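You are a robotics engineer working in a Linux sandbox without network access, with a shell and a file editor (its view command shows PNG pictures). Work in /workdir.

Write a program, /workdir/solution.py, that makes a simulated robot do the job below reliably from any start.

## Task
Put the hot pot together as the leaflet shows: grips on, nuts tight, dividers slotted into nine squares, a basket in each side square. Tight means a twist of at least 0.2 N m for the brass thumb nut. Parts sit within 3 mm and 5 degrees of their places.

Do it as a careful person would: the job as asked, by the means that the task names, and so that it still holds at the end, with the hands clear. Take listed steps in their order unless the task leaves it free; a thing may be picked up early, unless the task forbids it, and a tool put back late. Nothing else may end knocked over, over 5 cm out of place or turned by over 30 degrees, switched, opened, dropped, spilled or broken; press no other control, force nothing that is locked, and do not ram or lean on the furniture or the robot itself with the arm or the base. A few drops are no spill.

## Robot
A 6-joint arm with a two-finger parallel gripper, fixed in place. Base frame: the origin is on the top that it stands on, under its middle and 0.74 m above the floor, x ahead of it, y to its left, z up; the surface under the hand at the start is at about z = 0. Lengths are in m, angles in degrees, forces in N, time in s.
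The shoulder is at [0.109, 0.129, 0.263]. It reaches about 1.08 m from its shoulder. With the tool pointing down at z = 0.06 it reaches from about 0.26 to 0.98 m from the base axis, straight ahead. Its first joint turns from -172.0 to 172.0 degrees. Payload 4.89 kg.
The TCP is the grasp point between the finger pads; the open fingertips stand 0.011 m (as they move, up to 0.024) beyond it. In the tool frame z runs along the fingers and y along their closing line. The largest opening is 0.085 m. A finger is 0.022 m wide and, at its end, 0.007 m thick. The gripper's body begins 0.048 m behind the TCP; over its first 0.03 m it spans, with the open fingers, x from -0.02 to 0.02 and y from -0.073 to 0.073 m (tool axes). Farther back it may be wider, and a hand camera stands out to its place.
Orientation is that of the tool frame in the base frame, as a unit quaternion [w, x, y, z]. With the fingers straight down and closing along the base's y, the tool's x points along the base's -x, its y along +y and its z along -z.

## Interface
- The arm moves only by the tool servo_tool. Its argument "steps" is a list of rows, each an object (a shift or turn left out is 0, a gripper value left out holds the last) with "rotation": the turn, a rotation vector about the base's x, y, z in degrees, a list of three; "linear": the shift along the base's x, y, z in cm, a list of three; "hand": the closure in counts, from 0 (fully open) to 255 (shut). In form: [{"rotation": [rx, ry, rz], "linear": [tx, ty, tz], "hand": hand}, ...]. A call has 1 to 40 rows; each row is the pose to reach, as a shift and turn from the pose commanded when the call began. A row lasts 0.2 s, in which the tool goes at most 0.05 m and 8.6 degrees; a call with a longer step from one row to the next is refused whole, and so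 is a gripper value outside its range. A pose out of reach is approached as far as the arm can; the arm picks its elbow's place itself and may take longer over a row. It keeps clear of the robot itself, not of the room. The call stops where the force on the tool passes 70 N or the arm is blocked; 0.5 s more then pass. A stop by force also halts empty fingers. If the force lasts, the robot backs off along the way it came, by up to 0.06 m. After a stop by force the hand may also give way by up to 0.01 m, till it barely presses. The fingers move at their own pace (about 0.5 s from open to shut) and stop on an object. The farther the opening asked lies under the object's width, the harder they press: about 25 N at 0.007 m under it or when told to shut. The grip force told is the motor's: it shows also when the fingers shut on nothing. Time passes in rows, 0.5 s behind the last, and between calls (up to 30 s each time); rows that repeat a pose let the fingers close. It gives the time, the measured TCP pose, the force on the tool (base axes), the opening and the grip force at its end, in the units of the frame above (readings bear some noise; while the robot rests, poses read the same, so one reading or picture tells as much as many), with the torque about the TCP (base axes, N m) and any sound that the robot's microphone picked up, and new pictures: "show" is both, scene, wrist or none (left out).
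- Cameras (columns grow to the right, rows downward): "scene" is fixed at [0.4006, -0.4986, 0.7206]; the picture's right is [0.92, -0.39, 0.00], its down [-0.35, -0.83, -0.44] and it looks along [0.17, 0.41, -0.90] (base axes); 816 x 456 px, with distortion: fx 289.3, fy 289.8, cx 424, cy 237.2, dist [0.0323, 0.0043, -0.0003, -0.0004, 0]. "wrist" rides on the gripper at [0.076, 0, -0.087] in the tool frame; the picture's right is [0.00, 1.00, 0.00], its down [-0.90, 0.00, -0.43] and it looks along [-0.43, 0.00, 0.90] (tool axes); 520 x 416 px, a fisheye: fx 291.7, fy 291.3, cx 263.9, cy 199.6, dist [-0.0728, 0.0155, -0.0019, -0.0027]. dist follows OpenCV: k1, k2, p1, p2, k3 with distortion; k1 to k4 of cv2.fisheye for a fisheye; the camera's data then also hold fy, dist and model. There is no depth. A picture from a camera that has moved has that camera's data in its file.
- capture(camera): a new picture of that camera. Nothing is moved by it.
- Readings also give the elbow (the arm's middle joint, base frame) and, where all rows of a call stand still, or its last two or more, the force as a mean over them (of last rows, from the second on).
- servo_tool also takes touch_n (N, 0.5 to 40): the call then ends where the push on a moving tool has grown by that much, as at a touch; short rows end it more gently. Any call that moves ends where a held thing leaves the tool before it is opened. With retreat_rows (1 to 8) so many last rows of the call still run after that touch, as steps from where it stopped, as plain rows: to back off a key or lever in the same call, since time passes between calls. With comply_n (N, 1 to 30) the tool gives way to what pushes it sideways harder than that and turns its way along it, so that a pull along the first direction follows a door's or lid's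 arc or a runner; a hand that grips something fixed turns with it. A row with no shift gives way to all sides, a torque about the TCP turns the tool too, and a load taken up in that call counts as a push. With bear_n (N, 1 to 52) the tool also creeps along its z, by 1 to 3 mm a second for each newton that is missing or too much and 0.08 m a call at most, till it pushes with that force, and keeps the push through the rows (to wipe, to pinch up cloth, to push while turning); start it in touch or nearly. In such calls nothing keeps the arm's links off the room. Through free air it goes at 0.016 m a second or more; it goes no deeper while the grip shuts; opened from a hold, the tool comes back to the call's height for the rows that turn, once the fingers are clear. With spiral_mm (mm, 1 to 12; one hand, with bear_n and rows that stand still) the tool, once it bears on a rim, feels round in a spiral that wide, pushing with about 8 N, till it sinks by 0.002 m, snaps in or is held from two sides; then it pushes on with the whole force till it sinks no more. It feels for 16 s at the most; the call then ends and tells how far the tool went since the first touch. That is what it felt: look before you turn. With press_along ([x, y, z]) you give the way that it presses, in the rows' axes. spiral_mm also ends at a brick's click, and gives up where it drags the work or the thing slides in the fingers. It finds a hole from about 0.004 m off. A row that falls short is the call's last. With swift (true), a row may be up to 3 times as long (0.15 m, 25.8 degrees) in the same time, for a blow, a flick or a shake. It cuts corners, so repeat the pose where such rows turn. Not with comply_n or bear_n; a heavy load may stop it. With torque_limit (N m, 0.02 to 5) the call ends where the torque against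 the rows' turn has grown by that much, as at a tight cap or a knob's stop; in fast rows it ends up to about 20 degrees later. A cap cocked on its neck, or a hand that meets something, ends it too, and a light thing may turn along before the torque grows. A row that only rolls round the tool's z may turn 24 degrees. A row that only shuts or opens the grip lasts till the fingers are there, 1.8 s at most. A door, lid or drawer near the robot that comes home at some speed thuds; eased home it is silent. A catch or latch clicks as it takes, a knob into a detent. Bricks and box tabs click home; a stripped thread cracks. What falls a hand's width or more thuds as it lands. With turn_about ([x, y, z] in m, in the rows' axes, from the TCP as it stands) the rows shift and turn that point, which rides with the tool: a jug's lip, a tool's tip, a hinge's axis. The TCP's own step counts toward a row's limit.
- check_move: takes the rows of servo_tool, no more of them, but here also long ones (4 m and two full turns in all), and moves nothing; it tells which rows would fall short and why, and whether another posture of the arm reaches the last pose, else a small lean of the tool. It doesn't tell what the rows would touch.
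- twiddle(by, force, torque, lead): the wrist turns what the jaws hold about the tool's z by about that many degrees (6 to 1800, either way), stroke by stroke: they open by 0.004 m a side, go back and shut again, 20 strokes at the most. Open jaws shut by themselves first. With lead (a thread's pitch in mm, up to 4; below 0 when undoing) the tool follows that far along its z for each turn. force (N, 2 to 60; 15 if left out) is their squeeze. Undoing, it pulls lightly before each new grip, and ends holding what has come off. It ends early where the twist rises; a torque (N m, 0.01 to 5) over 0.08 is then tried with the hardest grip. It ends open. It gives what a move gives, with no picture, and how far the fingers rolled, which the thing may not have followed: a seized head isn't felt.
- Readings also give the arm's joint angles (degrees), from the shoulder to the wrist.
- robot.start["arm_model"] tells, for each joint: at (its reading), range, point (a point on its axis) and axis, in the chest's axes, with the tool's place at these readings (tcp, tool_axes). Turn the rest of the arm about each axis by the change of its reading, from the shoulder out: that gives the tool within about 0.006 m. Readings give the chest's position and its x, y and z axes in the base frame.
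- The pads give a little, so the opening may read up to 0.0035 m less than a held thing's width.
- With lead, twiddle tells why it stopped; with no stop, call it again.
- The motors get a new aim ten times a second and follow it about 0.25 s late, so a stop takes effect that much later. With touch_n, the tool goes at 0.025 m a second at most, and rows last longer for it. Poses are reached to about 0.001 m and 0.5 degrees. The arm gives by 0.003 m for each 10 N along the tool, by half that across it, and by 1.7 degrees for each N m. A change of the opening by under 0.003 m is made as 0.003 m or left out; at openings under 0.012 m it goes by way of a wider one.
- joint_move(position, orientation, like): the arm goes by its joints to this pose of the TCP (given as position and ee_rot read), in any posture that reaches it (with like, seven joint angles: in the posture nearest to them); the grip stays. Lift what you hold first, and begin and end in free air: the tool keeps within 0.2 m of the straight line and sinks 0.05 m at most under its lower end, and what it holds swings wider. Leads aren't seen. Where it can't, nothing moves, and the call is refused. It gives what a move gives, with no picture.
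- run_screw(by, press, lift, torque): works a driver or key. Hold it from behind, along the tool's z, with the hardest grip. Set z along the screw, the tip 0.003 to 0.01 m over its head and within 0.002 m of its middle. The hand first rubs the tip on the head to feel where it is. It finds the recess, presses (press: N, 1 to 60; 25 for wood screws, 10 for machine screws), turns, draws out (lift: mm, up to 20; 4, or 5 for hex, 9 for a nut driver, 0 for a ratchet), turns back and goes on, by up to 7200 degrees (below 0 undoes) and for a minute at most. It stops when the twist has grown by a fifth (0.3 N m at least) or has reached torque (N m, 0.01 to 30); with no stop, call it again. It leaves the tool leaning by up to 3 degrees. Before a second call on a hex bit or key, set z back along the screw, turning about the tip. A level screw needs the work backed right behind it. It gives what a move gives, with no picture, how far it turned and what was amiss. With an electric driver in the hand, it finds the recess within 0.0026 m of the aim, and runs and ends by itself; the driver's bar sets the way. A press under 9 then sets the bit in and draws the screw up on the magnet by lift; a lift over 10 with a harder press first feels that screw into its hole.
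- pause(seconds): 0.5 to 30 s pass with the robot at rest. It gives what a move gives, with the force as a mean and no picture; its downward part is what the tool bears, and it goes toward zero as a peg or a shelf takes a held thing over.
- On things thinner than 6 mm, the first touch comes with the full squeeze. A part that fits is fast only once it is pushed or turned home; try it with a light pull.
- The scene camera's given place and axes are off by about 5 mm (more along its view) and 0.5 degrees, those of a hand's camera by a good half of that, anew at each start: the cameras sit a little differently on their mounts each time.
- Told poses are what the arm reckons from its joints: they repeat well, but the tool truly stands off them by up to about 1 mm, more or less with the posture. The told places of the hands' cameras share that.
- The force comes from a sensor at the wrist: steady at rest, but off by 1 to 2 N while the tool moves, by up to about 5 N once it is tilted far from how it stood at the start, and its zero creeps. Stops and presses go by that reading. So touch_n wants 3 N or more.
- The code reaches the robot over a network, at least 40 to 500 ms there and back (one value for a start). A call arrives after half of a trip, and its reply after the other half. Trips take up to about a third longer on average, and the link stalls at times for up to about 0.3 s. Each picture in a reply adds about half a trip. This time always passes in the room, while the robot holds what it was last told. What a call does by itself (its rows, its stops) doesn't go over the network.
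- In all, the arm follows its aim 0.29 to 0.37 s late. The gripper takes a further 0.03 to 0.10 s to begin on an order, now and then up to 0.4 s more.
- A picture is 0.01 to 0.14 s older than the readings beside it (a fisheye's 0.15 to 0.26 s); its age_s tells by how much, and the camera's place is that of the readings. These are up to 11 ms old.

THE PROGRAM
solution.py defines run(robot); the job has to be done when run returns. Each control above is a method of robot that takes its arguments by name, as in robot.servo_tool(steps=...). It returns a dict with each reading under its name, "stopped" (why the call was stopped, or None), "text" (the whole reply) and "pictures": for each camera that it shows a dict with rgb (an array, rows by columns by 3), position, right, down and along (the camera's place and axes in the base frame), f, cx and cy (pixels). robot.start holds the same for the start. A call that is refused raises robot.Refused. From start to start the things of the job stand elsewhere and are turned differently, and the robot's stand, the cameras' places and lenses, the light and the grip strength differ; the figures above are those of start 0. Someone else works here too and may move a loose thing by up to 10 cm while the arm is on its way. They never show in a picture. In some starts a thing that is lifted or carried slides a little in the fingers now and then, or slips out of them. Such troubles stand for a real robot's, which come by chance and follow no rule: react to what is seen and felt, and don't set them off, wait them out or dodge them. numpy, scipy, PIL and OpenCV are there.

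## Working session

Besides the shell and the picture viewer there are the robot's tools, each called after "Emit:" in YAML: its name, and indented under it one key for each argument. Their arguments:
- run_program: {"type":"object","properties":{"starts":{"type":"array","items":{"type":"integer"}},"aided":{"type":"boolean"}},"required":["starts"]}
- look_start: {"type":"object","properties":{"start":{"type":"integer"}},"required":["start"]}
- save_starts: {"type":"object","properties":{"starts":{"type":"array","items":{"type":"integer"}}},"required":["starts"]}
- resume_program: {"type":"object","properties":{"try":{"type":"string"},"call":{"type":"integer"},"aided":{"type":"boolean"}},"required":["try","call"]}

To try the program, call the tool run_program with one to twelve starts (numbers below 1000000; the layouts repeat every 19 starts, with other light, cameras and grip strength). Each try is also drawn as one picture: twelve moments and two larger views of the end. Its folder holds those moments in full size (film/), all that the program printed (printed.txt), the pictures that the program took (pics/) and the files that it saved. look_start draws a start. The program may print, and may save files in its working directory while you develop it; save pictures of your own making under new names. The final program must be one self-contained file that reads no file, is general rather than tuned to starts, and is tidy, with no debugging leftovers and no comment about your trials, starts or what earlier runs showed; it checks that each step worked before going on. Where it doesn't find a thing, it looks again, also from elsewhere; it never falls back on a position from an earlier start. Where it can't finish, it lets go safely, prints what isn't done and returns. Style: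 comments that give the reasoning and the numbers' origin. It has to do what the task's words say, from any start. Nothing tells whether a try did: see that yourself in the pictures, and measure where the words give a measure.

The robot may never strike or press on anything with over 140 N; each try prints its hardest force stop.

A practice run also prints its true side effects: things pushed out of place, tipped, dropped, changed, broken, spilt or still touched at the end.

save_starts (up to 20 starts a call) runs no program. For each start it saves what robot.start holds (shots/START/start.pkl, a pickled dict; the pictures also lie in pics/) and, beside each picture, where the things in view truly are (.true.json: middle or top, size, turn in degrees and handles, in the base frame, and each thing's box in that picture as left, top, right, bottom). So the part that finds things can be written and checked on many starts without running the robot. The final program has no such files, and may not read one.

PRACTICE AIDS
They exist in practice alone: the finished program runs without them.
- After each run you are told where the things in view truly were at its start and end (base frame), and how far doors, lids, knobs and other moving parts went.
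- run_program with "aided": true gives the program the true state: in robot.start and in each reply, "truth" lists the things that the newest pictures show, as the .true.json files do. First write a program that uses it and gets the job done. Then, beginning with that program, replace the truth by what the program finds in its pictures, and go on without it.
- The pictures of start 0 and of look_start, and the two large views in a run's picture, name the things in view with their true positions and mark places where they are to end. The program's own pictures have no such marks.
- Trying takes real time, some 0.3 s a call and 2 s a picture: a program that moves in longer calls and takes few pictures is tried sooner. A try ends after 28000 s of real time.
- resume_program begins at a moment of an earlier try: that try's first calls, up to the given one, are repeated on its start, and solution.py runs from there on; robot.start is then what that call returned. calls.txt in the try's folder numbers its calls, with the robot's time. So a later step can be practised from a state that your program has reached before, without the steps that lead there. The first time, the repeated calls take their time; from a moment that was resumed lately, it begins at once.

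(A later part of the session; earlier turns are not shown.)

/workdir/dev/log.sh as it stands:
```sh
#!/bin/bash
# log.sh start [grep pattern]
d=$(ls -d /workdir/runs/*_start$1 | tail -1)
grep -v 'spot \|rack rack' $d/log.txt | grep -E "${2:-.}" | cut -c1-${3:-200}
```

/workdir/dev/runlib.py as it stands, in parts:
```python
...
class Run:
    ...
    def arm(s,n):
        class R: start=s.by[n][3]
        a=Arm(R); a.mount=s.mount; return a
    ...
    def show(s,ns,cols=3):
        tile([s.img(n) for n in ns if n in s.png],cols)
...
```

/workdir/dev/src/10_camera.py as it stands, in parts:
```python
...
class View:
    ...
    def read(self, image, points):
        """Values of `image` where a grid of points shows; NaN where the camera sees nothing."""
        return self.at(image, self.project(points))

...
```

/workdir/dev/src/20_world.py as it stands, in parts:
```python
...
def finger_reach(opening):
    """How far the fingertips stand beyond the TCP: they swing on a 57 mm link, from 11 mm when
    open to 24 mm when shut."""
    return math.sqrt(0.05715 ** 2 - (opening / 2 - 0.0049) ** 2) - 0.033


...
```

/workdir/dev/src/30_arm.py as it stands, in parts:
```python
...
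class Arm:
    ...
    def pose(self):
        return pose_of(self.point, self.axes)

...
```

```bash
cd /workdir; dev/log.sh 62 | awk '/TROUBLE/{c++} c>=1' | grep -v "dip\|wall" | head -70 | cut -c1-220; dev/log.sh 62 | grep -B12 -m1 TROUBLE | cut -c1-200
```

```text
[274 971.7] TROUBLE it slipped out of the fingers
[274 971.7] == divider True None
[275 973.5] == divider False [ 0.4826 -0.0757  0.1897]
[278 979.3] pot pot with two grips[542.3,-199.6,-0.0 yaw 26.81 tilt -0.0,-0.0] 0.9922 [ 0.2693 -0.6502 -0.0075]
[287 1006.8] plate divider[475.9,13.1,1.3 yaw -101.01 tilt -0.2,-57.3] 89.32 (0.4852 0.507 0.522 0.7052 0.717) 0.7254 0.00236 0.6777
[287 1006.8] near ((divider[528.3,-11.7,2.0 yaw 78.99 tilt -0.2,57.3] 0.7254))
[295 1028.7] plate divider[476.1,13.7,1.6 yaw 27.38 tilt -0.1,57.3] 89.93 (0.3458 0.3792 0.5465 0.6553 0.6973) 0.7234 -0.002528 0.7097
[295 1028.7] near ((divider[528.5,-11.1,1.6 yaw -152.62 tilt -0.1,-57.3] 0.7234))
[295 1028.7] located divider[476.1,13.7,1.6 yaw 27.38 tilt -0.1,57.3] 89.93
[295 1028.7] stage 2 1 1
[304 1054.1]   STOP servo_tool stopped in row 1: the force on the tool passed its limit at 145 N (the readings are from after the stop) (0.536 0.0631 0.0259) (-1.1 0 4.3) 0
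[304 1054.1] pinch [ 0.53  0.06  0.02 64.72 -0.   -0.  ] 0.058 [70.   29.   16.82] 0 (-1.1 0 4.3)
[304 1054.1] TROUBLE the jaws shut to 0.0 mm, which is no divider
[304 1054.1] == divider True [0.5023 0.0013 0.0016]
[307 1060.3] == divider False [0.5023 0.0013 0.0016]
[310 1066.7] pot pot with two grips[541.8,-199.3,-0.1 yaw 26.83 tilt 0.0,0.0] 0.8767 [-0.5103  0.3124 -0.0636]
[319 1093.2] plate divider[524.7,-9.3,2.2 yaw -138.16 tilt -0.1,-57.3] 90.24 (0.5719 0.7132 0.7397 0.8074 0.8101) 0.8274 0.7533 -0.000326
[319 1093.2] near ((divider[524.7,-9.3,2.2 yaw -138.16 tilt -0.1,-57.3] 0.8274))
[328 1121.2] plate divider[471.6,14.1,1.4 yaw -126.56 tilt 0.0,-57.3] 89.86 (0.352 0.3757 0.432 0.6881 0.7324) 0.7379 0.002499 0.7327
[328 1121.2] near ((divider[524.7,-9.1,1.5 yaw 53.44 tilt 0.0,57.3] 0.7379))
[328 1121.2] located divider[471.6,14.1,1.4 yaw -126.56 tilt 0.0,-57.3] 89.86
[328 1121.2] stage 2 1 1
[338 1152.9] pinch [ 0.53  0.07  0.02 66.48 -0.   -0.  ] 0.058 [70.   29.   16.82] 0 (-0.4 0.4 20.7)
[338 1152.9] TROUBLE the jaws shut to 0.0 mm, which is no divider
[338 1152.9] == divider True [0.4982 0.0025 0.0015]
[341 1159.6] == divider False [0.4982 0.0025 0.0015]
[344 1165.8] pot pot with two grips[542.0,-199.3,-0.0 yaw 26.84 tilt 0.0,0.0] 0.8947 [ 0.1877 -0.0293 -0.0103]
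[353 1192.4] plate divider[457.9,15.0,2.0 yaw -113.43 tilt 0.0,-57.3] 89.56 (0.6355 0.6429 0.7864 0.7931 0.799) 0.806 0.001315 0.7038
[353 1192.4] near ((divider[512.9,-3.5,2.5 yaw 66.57 tilt 0.0,57.3] 0.806))
[362 1219.8] plate divider[512.8,-3.3,1.4 yaw -261.45 tilt -0.1,-57.3] 89.84 (0.3359 0.3404 0.4915 0.6933 0.7143) 0.7298 0.7142 -0.0003597
[362 1219.8] near ((divider[512.8,-3.3,1.4 yaw -261.45 tilt -0.1,-57.3] 0.7298))
[362 1219.8] located divider[457.8,15.2,1.6 yaw -81.45 tilt -0.1,57.3] 90.16
[362 1219.8] stage 1 2 2
[372 1251.2] pinch [ 0.47 -0.04  0.02 71.41 -0.   -0.  ] 0.058 [-50.    29.    16.82] 0 (-3.1 2.8 22.8)
[372 1251.2] TROUBLE the jaws shut to 0.0 mm, which is no divider
[372 1251.2] == divider True [0.4853 0.0059 0.0015]
[375 1258.0] == divider False [0.4853 0.0059 0.0015]
[378 1263.8] pot pot with two grips[541.8,-199.5,-0.0 yaw 26.89 tilt 0.0,0.0] 0.8944 [-0.1335 -0.1693 -0.0185]
[387 1290.3] plate divider[459.5,17.8,2.2 yaw -46.66 tilt -0.3,-57.3] 89.86 (0.715 0.7189 0.7249 0.7911 0.8012) 0.8177 -0.0003755 0.7306
[387 1290.3] near ((divider[513.4,-3.6,2.3 yaw -226.66 tilt -0.3,57.3] 0.8177))
[396 1319.1] plate divider[459.7,18.2,1.5 yaw -226.91 tilt 0.0,-57.3] 90.01 (0.3327 0.3883 0.3968 0.7162 0.7246) 0.7311 0.0005841 0.7115
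[396 1319.1] near ((divider[513.5,-3.4,1.5 yaw -46.91 tilt 0.0,57.3] 0.7311))
[396 1319.1] located divider[459.7,18.2,1.5 yaw -226.91 tilt 0.0,-57.3] 90.01
[396 1319.1] TROUBLE the hand cannot get at the divider where it lies
[396 1319.1] == divider True [0.4866 0.0074 0.0015]
[396 1319.1] == divider False [0.4866 0.0074 0.0015]
[399 1329.7] pot pot with two grips[542.2,-199.7,-0.0 yaw 26.65 tilt 0.0,-0.0] 0.9274 [ 0.3458 -0.269  -0.0233]
[407 1351.1] plate divider[459.7,18.2,1.8 yaw -127.86 tilt 0.1,-57.3] 89.62 (0.651 0.7002 0.7829 0.7897 0.7958) 0.8206 -0.001443 0.7377
[407 1351.1] near ((divider[513.6,-3.4,2.1 yaw 52.14 tilt 0.1,57.3] 0.8206))
[416 1379.6] plate divider[513.3,-3.5,1.5 yaw -148.47 tilt -0.0,-57.3] 90.05 (0.3438 0.4155 0.4232 0.72 0.7293) 0.739 0.7016 0.00355
[416 1379.6] near ((divider[513.3,-3.5,1.5 yaw -148.47 tilt -0.0,-57.3] 0.739))
[416 1379.6] located divider[459.5,18.1,1.5 yaw 31.53 tilt -0.0,57.3] 89.95
[416 1379.6] TROUBLE the hand cannot get at the divider where it lies
[416 1379.6] == divider True [0.4864 0.0073 0.0015]
[416 1379.6] == divider False [0.4864 0.0073 0.0015]
[419 1389.6] pot pot with two grips[542.0,-199.3,-0.0 yaw 26.87 tilt 0.0,0.0] 0.9041 [-0.2224  0.4497 -0.011 ]
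[428 1417.1] plate divider[513.6,-3.4,1.9 yaw -121.20 tilt -0.0,-57.3] 90.25 (0.6177 0.7266 0.7391 0.815 0.8182) 0.8288 0.7233 0.0002892
[428 1417.1] near ((divider[513.6,-3.4,1.9 yaw -121.20 tilt -0.0,-57.3] 0.8288))
[437 1444.3] plate divider[459.5,18.3,1.7 yaw -227.76 tilt 0.0,-57.3] 90.02 (0.3333 0.3424 0.3526 0.6437 0.7039) 0.7227 0.002401 0.7103
[437 1444.3] near ((divider[513.3,-3.3,1.7 yaw -47.76 tilt 0.0,57.3] 0.7227))
[437 1444.3] located divider[459.5,18.3,1.7 yaw -227.76 tilt 0.0,-57.3] 90.02
[437 1444.3] TROUBLE the hand cannot get at the divider where it lies
[437 1444.3] == divider True [0.4864 0.0075 0.0017]
[437 1444.3] == divider False [0.4864 0.0075 0.0017]
[440 1454.8] pot pot with two grips[542.2,-199.5,-0.1 yaw 26.72 tilt 0.0,-0.0] 0.9449 [ 0.2444 -0.2207 -0.0841]
[448 1475.8] plate divider[459.6,18.0,1.7 yaw -110.52 tilt -0.0,-57.3] 89.45 (0.6577 0.7519 0.765 0.7682 0.7824) 0.8168 0.001672 0.7272
[448 1475.8] near ((divider[513.5,-3.5,2.3 yaw 69.48 tilt -0.0,57.3] 0.8168))
[457 1503.5] plate divider[459.6,18.0,1.6 yaw 82.49 tilt 0.0,-57.3] 90.14 (0.4259 0.43 0.4374 0.6915 0.728) 0.7356 -0.002432 0.7272
[457 1503.5] near ((divider[513.5,-3.5,1.5 yaw -97.51 tilt 0.0,57.3] 0.7356))
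[457 1503.5] located divider[459.6,18.0,1.6 yaw 82.49 tilt 0.0,-57.3] 90.14
[254 922.9]   STOP servo_tool stopped in row 39: touch (0.5752 -0.1867 0.0616) (0.2 -0.4 3) 0.002
[254 922.9] lowered 0.1254 (0.2 -0.4 3)
[259 936.0]   STOP servo_tool stopped in row 21: touch (0.5713 -0.184 0.086) (0.3 -0.3 2.2) 0
[259 936.0] lowered 0.06045 (0.3 -0.3 2.2)
[260 937.9] == divider False None
[263 944.4] divider divider[435.4,16.2,10.0 yaw 49.50 tilt 0.0,0.0] 0.8439
[263 944.4] dip (-0.01519 -0.001056)
[266 954.4] hover 0.375 0.9475
[266 954.4] dip (0.001528)
[272 967.6] grasp divider[435.4,16.2,10.0 yaw 49.50 tilt 0.0,0.0] 180 -20 0.002 [   0.43    0.01    0.07 -130.38  -20.1    -0.16]
[274 971.7]   STOP servo_tool stopped in row 6: the held thing left the tool (0.4822 -0.0762 0.1897) (-0.5 0.4 1) 0
[274 971.7]   SOUND (heard: thud)
[274 971.7] TROUBLE it slipped out of the fingers
```

View /workdir/runs/024_start62/film.png

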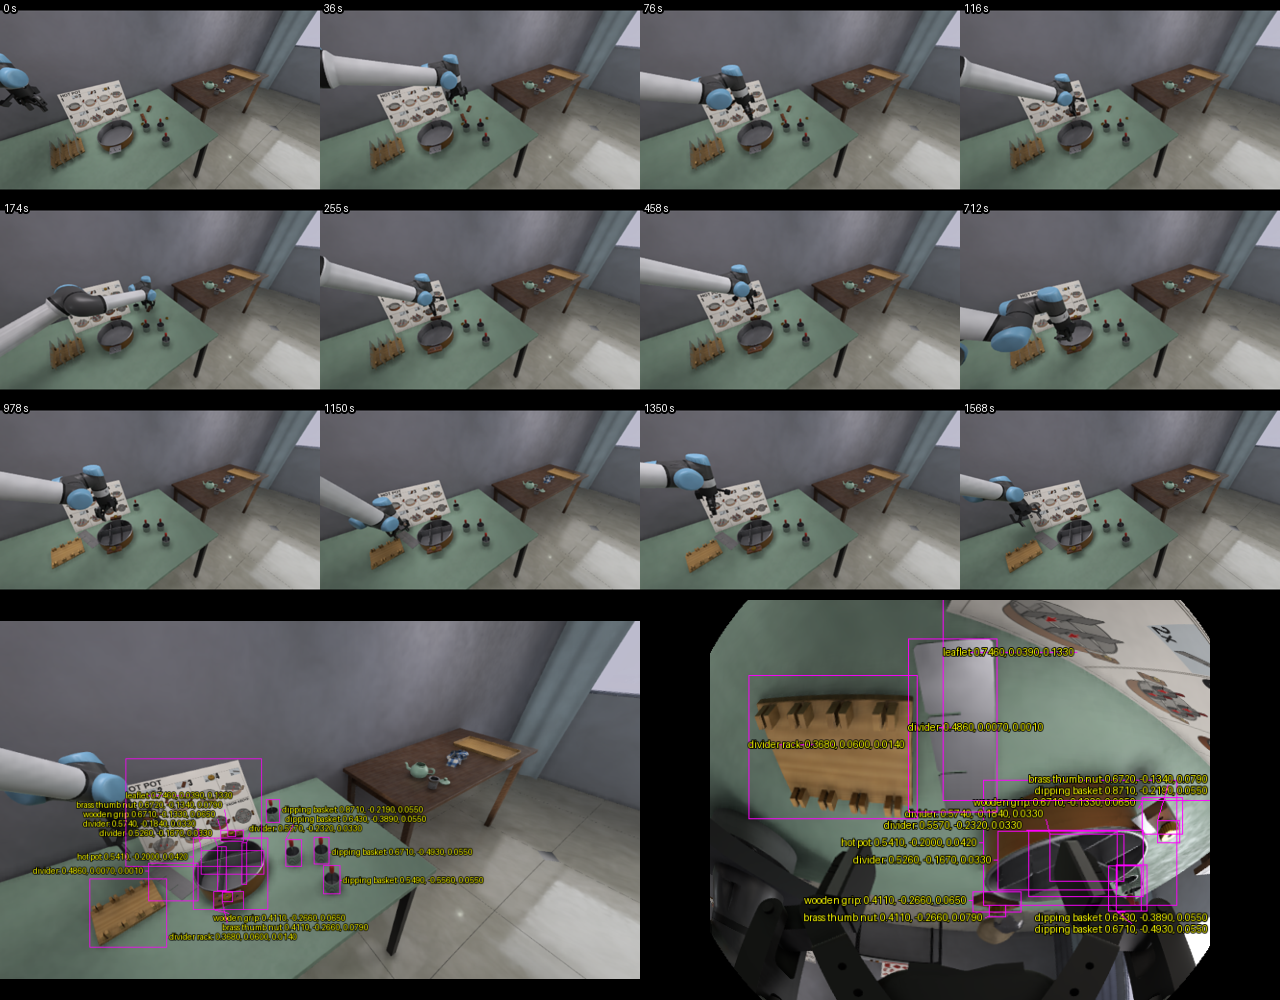

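```bash
cd /workdir; grep -n -E " 10(2[0-9]|5[0-9])\." runs/024_start62/calls.txt | cut -c1-160 | head -20; head -3 runs/024_start62/calls.txt | cut -c1-200; grep -E "calib|bias" runs/024_start62/log.txt; python3 - <<'E'
exec(open('/workdir/dev/runlib.py').read())
r=Run('62')
for n in list(range(296,307))+list(range(335,340))+list(range(369,374)):
    c=r.by[n]; print(n,c[1],{k:v for k,v in c[2].items() if k!='steps'},c[2].get('steps',[{}])[0].get('hand'),c[3]['position'],r.arm(n).pose[3:].round(1),c[3]['ft_force'],c[3]['opening'])
print([round(finger_reach(o)*1e3,1) for o in (0.085,.068,.058,.05,.03,0)])
E
```

```text
292:292 1021.6 s servo_tool
293:293 1023.0 s servo_tool
294:294 1027.4 s servo_tool
295:295 1028.7 s servo_tool
303:303 1052.8 s servo_tool
304:304 1054.1 s servo_tool
305:305 1055.8 s servo_tool
306:306 1058.3 s servo_tool
1 2.2 s servo_tool
2 3.7 s servo_tool
3 4.1 s capture
[25 62.8] calib pot[541.6,-202.4,0.0 yaw 27.18 tilt 0.0,-0.0] 0.9498 [-0.02 -3.08 -0.29] [ 0.071  -0.0018 -0.0688] leaflet[670.0,-30.0,0.0 yaw 45.00 tilt 0.0,0.0] wall[834.7,137.6,0.0 yaw 45.50 tilt 0.0,0.0]
[25 62.8] bias [-0.3919 -0.5042  0.    ]
296 servo_tool {} 51.86729857819904 [0.4903, -0.0606, 0.1531] [78.9 25.1  0. ] [-1.5, 0.2, 1.2] 0.068
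297 servo_tool {} None [0.5316, 0.0641, 0.0981] [64.9 -0.2 -0.1] [0.6, 0.2, 1.4] 0.068
298 servo_tool {'touch_n': 6.0} None [0.5321, 0.064, 0.048] [64.5 -0.2 -0.1] [0.1, 0.3, 1.1] 0.068
299 servo_tool {} None [0.5317, 0.0641, 0.0479] [65.   0.1  0.3] [-0.3, 0.6, 1.1] 0.068
300 servo_tool {} None [0.5319, 0.064, 0.0479] [64.4  0.2 -0.4] [0.1, -0.3, 0.7] 0.068
301 servo_tool {} None [0.5318, 0.064, 0.0479] [65.  -0.2 -0.1] [0.1, 0.3, 1.3] 0.068
302 servo_tool {} None [0.5316, 0.0651, 0.0477] [64.5  0.1  0.3] [-0.2, 0.4, 0.9] 0.068
303 servo_tool {'touch_n': 6.0} None [0.5324, 0.0632, 0.0177] [65.  -0.2 -0.1] [-0.2, -0.1, 1.5] 0.068
304 servo_tool {} 255.0 [0.536, 0.0631, 0.0259] [65.  -0.1 -0.1] [-1.1, 0.0, 4.3] 0.0
305 servo_tool {} 212.28571428571428 [0.536, 0.063, 0.0262] [65.  0. -0.] [-0.3, 0.1, 4.5] 0.0145
306 servo_tool {'touch_n': 15.0} None [0.5356, 0.0623, 0.0551] [65.  0. -0.] [0.2, -0.5, 0.1] 0.0145
335 servo_tool {} None [0.5258, 0.0662, 0.0478] [66.8  0.2  0.1] [-0.3, 0.3, 1.1] 0.068
336 servo_tool {} None [0.5258, 0.0662, 0.0478] [66.3  0.2  0.1] [-0.3, 0.4, 1.0] 0.068
337 servo_tool {'touch_n': 6.0} None [0.5258, 0.0664, 0.0176] [66.3 -0.1 -0.3] [-0.7, 0.4, 1.5] 0.068
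338 servo_tool {} 255.0 [0.5281, 0.0658, 0.0254] [66.4 -0.1  0.2] [-0.4, 0.4, 20.7] 0.0
339 servo_tool {} 212.28571428571428 [0.5279, 0.0659, 0.0261] [66.4 -0.1  0.1] [-1.7, 0.7, 4.6] 0.0139
369 servo_tool {} None [0.4692, -0.0422, 0.0472] [71.4 -0.  -0.2] [-1.0, 0.1, 1.1] 0.0683
370 servo_tool {} None [0.469, -0.0421, 0.0481] [71.4  0.2  0.3] [-0.8, 0.0, 1.3] 0.0683
371 servo_tool {'touch_n': 6.0} None [0.4691, -0.0411, 0.0181] [70.9 -0.  -0.2] [-1.0, 0.5, 1.8] 0.0683
372 servo_tool {} 255.0 [0.4702, -0.0414, 0.0257] [70.9  0.1  0.3] [-3.1, 2.8, 22.8] 0.0
373 servo_tool {} 212.28571428571428 [0.4703, -0.0416, 0.0264] [70.9 -0.1  0.1] [-0.4, -0.1, 3.3] 0.0139
[10.0, 16.2, 18.8, 20.5, 23.3, 23.9]
```

```bash
cd /workdir; dev/log.sh 61 | grep -B8 -A25 -m1 TROUBLE | cut -c1-200; cat dev/src/55_fallen.py
```

```text
[123 429.7] lowered 0.1604 (-0.4 -0.5 1.3)
[124 431.6] == nut False None
[129 444.2] pot pot with two grips[311.4,-495.4,0.0 yaw -269.75 tilt 0.0,-0.0] 1 [-0.8658  1.2025  0.0282]
[134 454.9] hover nut[186.0,-913.4,-0.0 yaw 20.49 tilt 0.0,0.0] 0.775 [-0.1091  1.1705 -0.0024]
[140 467.4] grasp nut[186.0,-913.4,-0.0 yaw 0.00 tilt 0.0,0.0] 30 -15 0.0255 [  0.19  -0.91   0.03  30.08 -14.98  -0.1 ]
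[141 468.6] load nut 0 [-0.5193  0.4614 -0.1381] 7.905e-05 0.3571
[143 472.2]   STOP servo_tool stopped in row 4: the held thing left the tool (0.223 -0.8614 0.1632) (-0.3 -0.2 1) 0
[143 472.2]   SOUND (heard: thud)
[143 472.2] TROUBLE it slipped out of the fingers
[143 472.2] == nut True None
[144 473.9] == nut False [ 0.2224 -0.8611  0.1632]
[147 480.4] pot pot with two grips[311.6,-495.5,0.0 yaw -269.83 tilt 0.0,-0.0] 1.014 [ 0.1614 -0.0628  0.0303]
[156 507.4] body nut[201.7,-919.5,16.0 yaw -164.64 tilt 9.6,-4.2] 169.4 4 ((32 0) (22 169) (41 164) (127 90))
[156 507.4] near ((nut[201.7,-919.5,16.0 yaw -164.64 tilt 9.6,-4.2] 1))
[166 539.1] body nut[203.5,-917.6,15.1 yaw -105.09 tilt -4.0,-2.6] 175.2 4 ((57 0) (40 175) (182 92) (191 90))
[166 539.1] near ((nut[203.5,-917.6,15.1 yaw -105.09 tilt -4.0,-2.6] 1))
[166 539.1] located nut[203.5,-917.6,15.1 yaw -105.09 tilt -4.0,-2.6] 175.2
[166 539.1] stage 1 93 6
[175 563.9] pinch [   0.2    -0.92    0.02 -177.07  -41.4    -4.28] 0.025 [-0.64 -0.   12.28] 0.0255 (-1 0.3 2.6)
[175 563.9] lift [ 0.  0. 20.]
[183 585.8]   STOP servo_tool stopped in row 12: touch (-0.0567 -0.6665 0.0252) (-0.6 0 1) 0.0252
[183 585.8] lowered 2.904 (-0.6 0 1)
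[184 587.1]   STOP servo_tool stopped in row 3: touch (-0.0567 -0.6665 0.0252) (-0.1 0.8 2.5) 0.0252
[184 587.1] lowered 2.904 (-0.1 0.8 2.5)
[184 587.1] set down [  -0.06   -0.67    0.03 -140.05   41.08    0.38] 2.904
[189 596.3] == nut False [-0.0708 -0.6774  0.0157]
[192 602.7] pot pot with two grips[311.6,-495.6,0.1 yaw -269.74 tilt -0.0,0.0] 1 [ 0.0476 -0.1174  0.1004]
[202 630.5] near ()
[211 655.9] body nut[327.1,-237.9,14.0 yaw -60.00 tilt -0.1,-0.0] 179.9 2 ((36 0) (32 180) (38 90) (37 90))
[211 655.9] near ((nut[327.1,-237.9,14.0 yaw -60.00 tilt -0.1,-0.0] 0.5))
[221 685.8] body nut[328.7,-234.4,15.5 yaw -15.00 tilt 0.2,-2.6] 177.3 3 ((212 2) (206 177) (216 96) (217 94))
[221 685.8] body nut[355.8,-241.6,8.7 yaw -135.00 tilt 0.0,-0.0] 180 3 ((299 1) (290 180) (304 90) (297 90))
[221 685.8] body nut[360.4,-273.6,54.7 yaw -221.73 tilt -0.1,57.3] 88.52 2 ((215 9) (202 176) (191 89) (194 90))
[221 685.8] near ((nut[328.7,-234.4,15.5 yaw -15.00 tilt 0.2,-2.6] 0.2292) (nut[355.8,-241.6,8.7 yaw -135.00 tilt 0.0,-0.0] 0.2292) (nut[360.4,-273.6,54.7 yaw -221.73 tilt -0.1,57.3] 0.2292))
# ---------------------------------------------------------------------------------- fallen parts
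# A part that has slipped out of the fingers may lie anywhere and any way up.

TABLE = [block((0.0, 0.0), 0.0, 0.0, 0.0, 0.0, 5.0)]
COMPASS = heading(np.arange(0.0, 360.0, 22.5))[:, :2]


def in_sight(points, eye, blocks):
    """Whether nothing of these obstacles hides each point; the last 8 mm don't count."""
    steps = np.arange(0.008, 0.12, 0.002)[:, None, None]
    return (distance(points + steps * unit(eye - points), blocks) > 0).all(0)


def patches(view, kind):
    """The pixels of each patch that has this kind's colour."""
    mask = (view.looks[PATCHES[kind][0]] > 0.4) & view.free
    labels, _ = ndimage.label(ndimage.binary_closing(mask, iterations=2))
    found = [np.transpose(pixels[::-1]) for pixels in ndimage.value_indices(labels, ignore_value=0).values()]
    return [pixels for pixels in found if len(pixels) > 25]


def size_of(kind):
    return np.linalg.norm(BODIES[kind] - MIDDLES[kind] * UP, axis=1).max()


def crossings(views, kind, spot, reach, blocks):
    """Points near a spot, and outside these obstacles, at which the lines of sight to such
    patches in two pictures meet; those with most of the colour round them first."""
    sights = [[(view.place, view.rays(pixels.mean(0))) for pixels in patches(view, kind)] for view in views]
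    points = []
    for first, second in itertools.combinations(sights, 2):
        for (a, ray_a), (b, ray_b) in itertools.product(first, second):
            s, t = np.linalg.lstsq(np.column_stack([ray_a, -ray_b]), b - a, rcond=None)[0]
            point, gap = (a + s * ray_a + b + t * ray_b) / 2, np.linalg.norm(a + s * ray_a - b - t * ray_b)
            if gap < 0.015 and -0.01 < point[2] < 0.19 and apart(point, spot) < reach and distance(point, blocks) > 0:
                points.append(point)

    def colour(point):
        round_it = point + rings((0.003, 0.0), (0.007, 0.0))[None]
        return sum(np.nansum(view.read(view.looks[PATCHES[kind][0]], round_it)) for view in views)

    points.sort(key=colour, reverse=True)
    return [p for k, p in enumerate(points) if all(np.linalg.norm(p - q) > size_of(kind) for q in points[:k])]


def cup_shows(views, basket):
    """How speckled the pictures are where a basket's perforated cup would be."""
    x, y, z = np.meshgrid(*[np.linspace(-0.016, 0.016, 5)] * 3)
    points = basket.point(np.stack([x, y, z + BASKET_RIM / 2], -1).reshape(25, 5, 3))
    greys = [np.log(view.rgb[..., 1] + 10.0) for view in views]
    specks = [view.read(cv2.blur(np.abs(grey - cv2.medianBlur(grey, 5)), (5, 5)), points)
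              for view, grey in zip(views, greys)]
    return np.median(np.nan_to_num(specks), axis=(1, 2)).mean()


# The ways in which each part comes to lie, as turns about its y and x, and how far off those it is
# at times when it leans on something. A silhouette from above hardly tells a slight lean.
LIES = {"grip": ([(0, 0), (0, 90), (40, 0), (-40, 0)], (6.0, 10.0)),
        "nut": ([(0, 0), (0, 180), (0, 90), (0, -90)], (5.0, 5.0)),
        "basket": ([(0, 0), (0, 180), (0, 90), (0, -90), (0, 45), (0, -45)], (20.0, 20.0))}


def fit_body(views, kind, middle, blocks):
    """Turns and shifts a part till it rests on something and, in each picture, its coloured body
    reaches as far every way as the patch near `middle` does. Returns the part and the share of
    those reaches that fit."""
    seen = []
    for view in views:
        spot, reach = view.project(middle), view.focal[0] * size_of(kind) / np.linalg.norm(middle - view.place)
        near = [(np.linalg.norm(pixels - spot, axis=1).min(), pixels) for pixels in patches(view, kind)]
        gap, pixels = min(near, key=lambda pair: pair[0], default=(math.inf, None))
        if gap < reach:
            pixels = pixels[np.linalg.norm(pixels - spot, axis=1) < 2 * reach]
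            seen.append((view, (pixels @ COMPASS.T).max(0) + 0.5))
    if len(seen) < 2:
        return None, 0.0
    blocks = [b for b in blocks if distance(middle, [b]) < 0.11] + TABLE
    lies, leans = LIES[kind]

    def misses(part):
        body = part.point(BODIES[kind])
        miss = np.concatenate([(view.project(body) @ COMPASS.T).max(0) - reaches for view, reaches in seen])
        return miss - np.tanh(miss).mean()             # blur makes all patches a little too wide or narrow

    def costs(part, soft):
        # A patch is often too small, being partly hidden or in deep shade, but seldom too large.
        # A basket may also lie on its stem, which is not among its points.
        miss = misses(part) / soft
        resting = distance(part.skin, blocks).min() / (0.004 if kind == "basket" else 0.001) / soft
        return np.append(softened(miss) * np.where(miss < 0, 1.5, 1.0), 3.0 * softened(resting))

    def settled(part):
        scale, state = spread(0.02, 0.02, 0.02, *leans, 0.0 if kind in ROUND_KINDS else 30.0), np.zeros(6)
        for soft in (4.0, 1.0):
            fitted = least_squares(lambda x: np.append(costs(part.nudged(x * scale), soft), 2.0 * softened(x / 2.0)), state,
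                                   max_nfev=20)
            state = fitted.x
        part = part.nudged(state * scale)
        return 2 * fitted.cost - (1500.0 * cup_shows(views, part) if kind == "basket" else 0.0), part

    fits = []
    for lie in lies:
        turns = Rotation.from_euler("ZYX", [(yaw, *lie) for yaw in range(0, 180, 15)], degrees=True).as_matrix()
        fits.append(settled(min((centred(kind, middle, axes) for axes in turns),
                                key=lambda part: (softened(misses(part) / 4.0) ** 2).sum())))
    part = min(fits, key=lambda pair: pair[0])[1]
    note('body', part, part.tilt, len(seen), [(round(c), round(p.tilt)) for c, p in fits])  #DBG
    return part, (np.abs(misses(part)) < 2.0).sum() / (len(COMPASS) * max(3, len(seen)))


class Edges:
    """Where several pictures show edges, by their direction. A divider mirrors what is round it,
    so it has no colour to be known by."""
    BINS = 12

    def __init__(self, views, known):
        self.views, self.maps = views, []
        for view in views:
            image = np.log(cv2.GaussianBlur(view.rgb, (0, 0), 0.8) + 20.0)
            image = np.stack([image.mean(-1), 2.0 * image @ np.float32(NOT_GREEN)], -1)
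            slope_y, slope_x = np.gradient(image, axis=(0, 1))
            blind = cv2.dilate((~view.free).astype(np.uint8), np.ones((5, 5), np.uint8))
            for divider in known:
                rim = view.project(divider.point(DIVIDER_RIM[0])).round().astype(np.int32)
                cv2.polylines(blind, [rim], True, 1, 5)
            maps = []
            for c, s, _ in heading(np.arange(self.BINS) * 180.0 / self.BINS):
                clean = np.abs(slope_y * c - slope_x * s) - 1.5 * np.abs(slope_x * c + slope_y * s)
                strength = np.sqrt(ramp(clean.max(-1), 0.005, 0.09)) * (blind == 0)
                maps.append(cv2.GaussianBlur(strength.astype(np.float32), (0, 0), 0.8))
            self.maps.append(np.array(maps))

    def along(self, points, directions, exact=False, weights=None):
        """How plainly, in the mean over the pictures, an edge runs through each point that way."""
        values = []
        for view, maps in zip(self.views, self.maps):
            pixels = view.project(points)
            turn = bearing(view.project(points + 0.001 * directions) - pixels)
            index = [np.round(turn * self.BINS / 180.0) % self.BINS, pixels[..., 1], pixels[..., 0]]
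            values.append(ndimage.map_coordinates(maps, index, order=int(exact)))
        return np.average(values, 0, weights)

    def score(self, divider):
        return self.along(divider.point(DIVIDER_RIM[0]), DIVIDER_RIM[1] @ divider.axes.T, exact=True).mean()

    def strokes(self, view):
        """The lines of sight to both ends of each straight piece of edge in a picture."""
        images = (view.rgb.mean(-1) * 1.2, 128.0 + 3.0 * view.rgb @ NOT_GREEN)
        found = [cv2.createLineSegmentDetector().detect(np.clip(image, 0, 255).astype(np.uint8))[0] for image in images]
        ends = np.vstack([np.zeros((0, 1, 4)), *(lines for lines in found if lines is not None)]).reshape(-1, 2, 2)
        return view.rays(ends[np.linalg.norm(ends[:, 0] - ends[:, 1], axis=1) > 22])

    def lines(self, spot, reach):
        """The plainest straight edges in space near a spot, as (middle, direction). The plane
        through a stroke in one picture cuts that through a stroke in another."""
        middles, directions = [], []
        for (a, rays_a), (b, rays_b) in itertools.permutations([(v.place, self.strokes(v)) for v in self.views], 2):
            normals = unit(np.cross(rays_b[:, 0], rays_b[:, 1]))
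            facing = np.einsum("iek,jk->ije", rays_a, normals) + 1e-9
            ends = a + rays_a[:, None] * ((normals @ (b - a))[None, :, None] / facing)[..., None]
            middle, direction = ends.mean(2), unit(ends[:, :, 1] - ends[:, :, 0])
            sight = unit(middle - b)
            inside = np.einsum("ijk,jk->ij", sight, unit(rays_b.sum(1))) > (rays_b[:, 0] * rays_b[:, 1]).sum(1)
            good = (inside & (np.abs(direction[..., 2]) < 0.65) & (np.abs(middle[..., 2] - 0.06) < 0.07)
                    & (np.linalg.norm((middle - spot)[..., :2], axis=-1) < reach))
            middles.append(middle[good])
            directions.append(direction[good])
        middles, directions = np.vstack(middles), np.vstack(directions)
        steps = np.linspace(-0.06, 0.06, 13)[:, None, None]
        scores = self.along(middles + steps * directions, directions).mean(0)
        lines = []
        while len(lines) < 40 and scores.max(initial=0.0) > 0.15:
            middle, direction = middles[scores.argmax()], directions[scores.argmax()]
            lines.append((middle, direction))
            scores[(np.linalg.norm(np.cross(middles - middle, direction), axis=1) < 0.005)
                   & (np.abs(directions @ direction) > 0.998)] = 0.0
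        return lines

    def plate_on(self, middle, direction):
        """The divider that fits best with one of its long edges on this line."""
        side = unit(np.cross(UP, direction))
        c, s, _ = heading(np.arange(0.0, 360.0, 2.0)).T
        ups = c[:, None] * side + s[:, None] * np.cross(direction, side)
        ups = ups[middle[2] + DIVIDER_HEIGHT * ups[:, 2] > -0.006]
        steps = np.linspace(-0.07, 0.07, 15)[:, None, None]
        up = ups[self.along(middle + DIVIDER_HEIGHT * ups + steps * direction, direction).mean(0).argmax()]
        axes = np.column_stack([direction, np.cross(up, direction), up])
        places = middle + np.arange(-0.1, 0.1, 0.0015)[:, None] * direction
        scores = self.along(places[:, None] + DIVIDER_RIM[0] @ axes.T, DIVIDER_RIM[1] @ axes.T).mean(1)
        return Thing("divider", places[scores.argmax()], axes)

    def settled(self, divider):
        scale = spread(0.002, 0.002, 0.002, 3.0, 1.0, 1.0)
        step = minimize(lambda x: -self.score(divider.nudged(x * scale)), np.zeros(6), method="Nelder-Mead",
                        options={"initial_simplex": np.vstack([np.zeros(6), np.eye(6)]), "xatol": 0.05, "maxfev": 250}).x
        return divider.nudged(step * scale)

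    def slots(self, divider):
        """How plainly slots show in a divider's upper half, by the pictures that see its faces."""
        weights = [(unit(view.place - divider.middle) @ divider.axes[:, 1]) ** 4 + 1e-6 for view in self.views]

        def edges_at(*offsets):
            points = itertools.product(np.add.outer([SLOT_X, -SLOT_X], offsets).ravel(), [0.0], np.linspace(0.034, 0.054, 8))
            return self.along(divider.point(list(points)), divider.axes[:, 2], True, weights).mean()

        return edges_at(-0.0014, 0.0014) - edges_at(-0.009, 0.009)


def divider_rim():
    """Points round a divider, short of its chamfers, and the edge's direction at each."""
    x, z = DIVIDER_HALF, DIVIDER_HEIGHT
    edges = [((0.005 - x, 0, 0), (x - 0.005, 0, 0), 24), ((x, 0, 0.005), (x, 0, z - 0.005), 10),
             ((x - 0.005, 0, z), (0.005 - x, 0, z), 24), ((-x, 0, z - 0.005), (-x, 0, 0.005), 10)]
    return (np.vstack([np.linspace(a, b, count) for a, b, count in edges]),
            np.vstack([np.tile(unit(np.subtract(b, a)), (count, 1)) for a, b, count in edges]))


DIVIDER_RIM = divider_rim()


def fit_plate(views, spot, reach, known, blocks):
    """The divider near a spot that is none of the known ones, with its slots towards its own z,
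    and how plainly it shows."""
    edges = Edges(views, known)

    def worth(divider):
        sunk = np.clip(-distance(divider.skin, blocks + TABLE) - 0.003, 0.0, 0.005).mean()
        return edges.score(divider) - 100.0 * sunk

    rough = sorted((edges.plate_on(*line) for line in edges.lines(spot, reach)), key=worth)[-5:]
    if not rough:
        return None, 0.0
    best = max((edges.settled(divider) for divider in rough), key=worth)
    note('plate', best, best.tilt, [worth(d) for d in rough], worth(best), edges.slots(best), edges.slots(best.flipped()))  #DBG
    return max((best, best.flipped()), key=edges.slots), worth(best)
```

```bash
cd /workdir; python3 - <<'E'
exec(open('/workdir/dev/runlib.py').read())
r=Run('61')
for n in list(range(175,191)):
    c=r.by[n]; print(n,c[1],{k:v for k,v in c[2].items() if k!='steps'},c[2].get('steps',[{}])[0].get('hand'),c[3]['position'],r.arm(n).pose[3:].round(1),c[3]['ft_force'],c[3]['opening'],[l for l in c[3]['text'].split('\n') if 'heard' in l])
ns=[n for n in r.png if 158<n<203]; print(ns)
r.show(ns[:9],3)
E
grep SOUND runs/024_start61/log.txt; ls runs/024_start61
```

```text
175 servo_tool {} 255.0 [0.1952, -0.9171, 0.026] [-177.1  -41.7   -4. ] [-1.0, 0.3, 2.6] 0.0255 []
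176 servo_tool {'touch_n': 15.0} None [0.1961, -0.9173, 0.0449] [-177.1  -41.5   -4.2] [-0.3, -0.9, 0.2] 0.0255 []
177 servo_tool {'touch_n': 15.0} None [0.195, -0.9171, 0.1162] [-177.1  -41.5   -4.2] [-0.6, -0.4, -0.7] 0.0255 []
178 servo_tool {} None [-0.0564, -0.6665, 0.0722] [-140.    40.8    0.4] [-0.3, -0.2, 0.7] 0.0252 []
179 servo_tool {} None [-0.0564, -0.6664, 0.0426] [-140.1   41.1   -0.4] [-0.7, 0.7, 0.9] 0.0252 []
180 servo_tool {} None [-0.0576, -0.6668, 0.0421] [-139.5   40.8    0.5] [-0.6, -0.4, 0.4] 0.0252 []
181 servo_tool {} None [-0.0564, -0.6663, 0.042] [-140.1   41.    -0.4] [-0.3, 0.4, 0.3] 0.0252 []
182 servo_tool {} None [-0.0562, -0.6662, 0.0429] [-140.    41.1    0.4] [-0.5, 0.0, 0.3] 0.0252 []
183 servo_tool {'touch_n': 4.0} None [-0.0567, -0.6665, 0.0252] [-140.2   41.1    0.3] [-0.6, 0.0, 1.0] 0.0252 []
184 servo_tool {'touch_n': 4.0} None [-0.0567, -0.6665, 0.0252] [-140.    41.1    0.4] [-0.1, 0.8, 2.5] 0.0252 []
185 servo_tool {} None [-0.0567, -0.6667, 0.0261] [-140.    41.1    0.4] [-0.8, 0.1, 0.4] 0.0252 []
186 servo_tool {} 143.83838383838383 [-0.0567, -0.6667, 0.026] [-140.    41.1    0.4] [-0.6, 0.2, 0.9] 0.0374 []
187 servo_tool {} 126.55203619909503 [-0.0567, -0.6667, 0.026] [-140.    41.1    0.4] [-0.4, 0.1, 0.6] 0.0437 []
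188 servo_tool {'touch_n': 15.0} None [-0.0416, -0.6537, 0.0484] [-140.    41.1    0.4] [-0.3, 0.2, 0.6] 0.0437 []
189 servo_tool {} None [-0.0415, -0.6538, 0.1289] [-140.    41.1    0.4] [-0.4, 0.4, -0.1] 0.0437 []
190 servo_tool {} 0.3033175355449913 [-0.0415, -0.6538, 0.1287] [-140.    41.1    0.4] [-0.6, 0.6, -0.2] 0.0851 []
[160, 163, 166, 192, 194, 196, 198, 200, 202]
[143 472.2]   SOUND (heard: thud)
calls.pkl
calls.txt
film
film.png
log.txt
pics
printed.txt
solution.py
```

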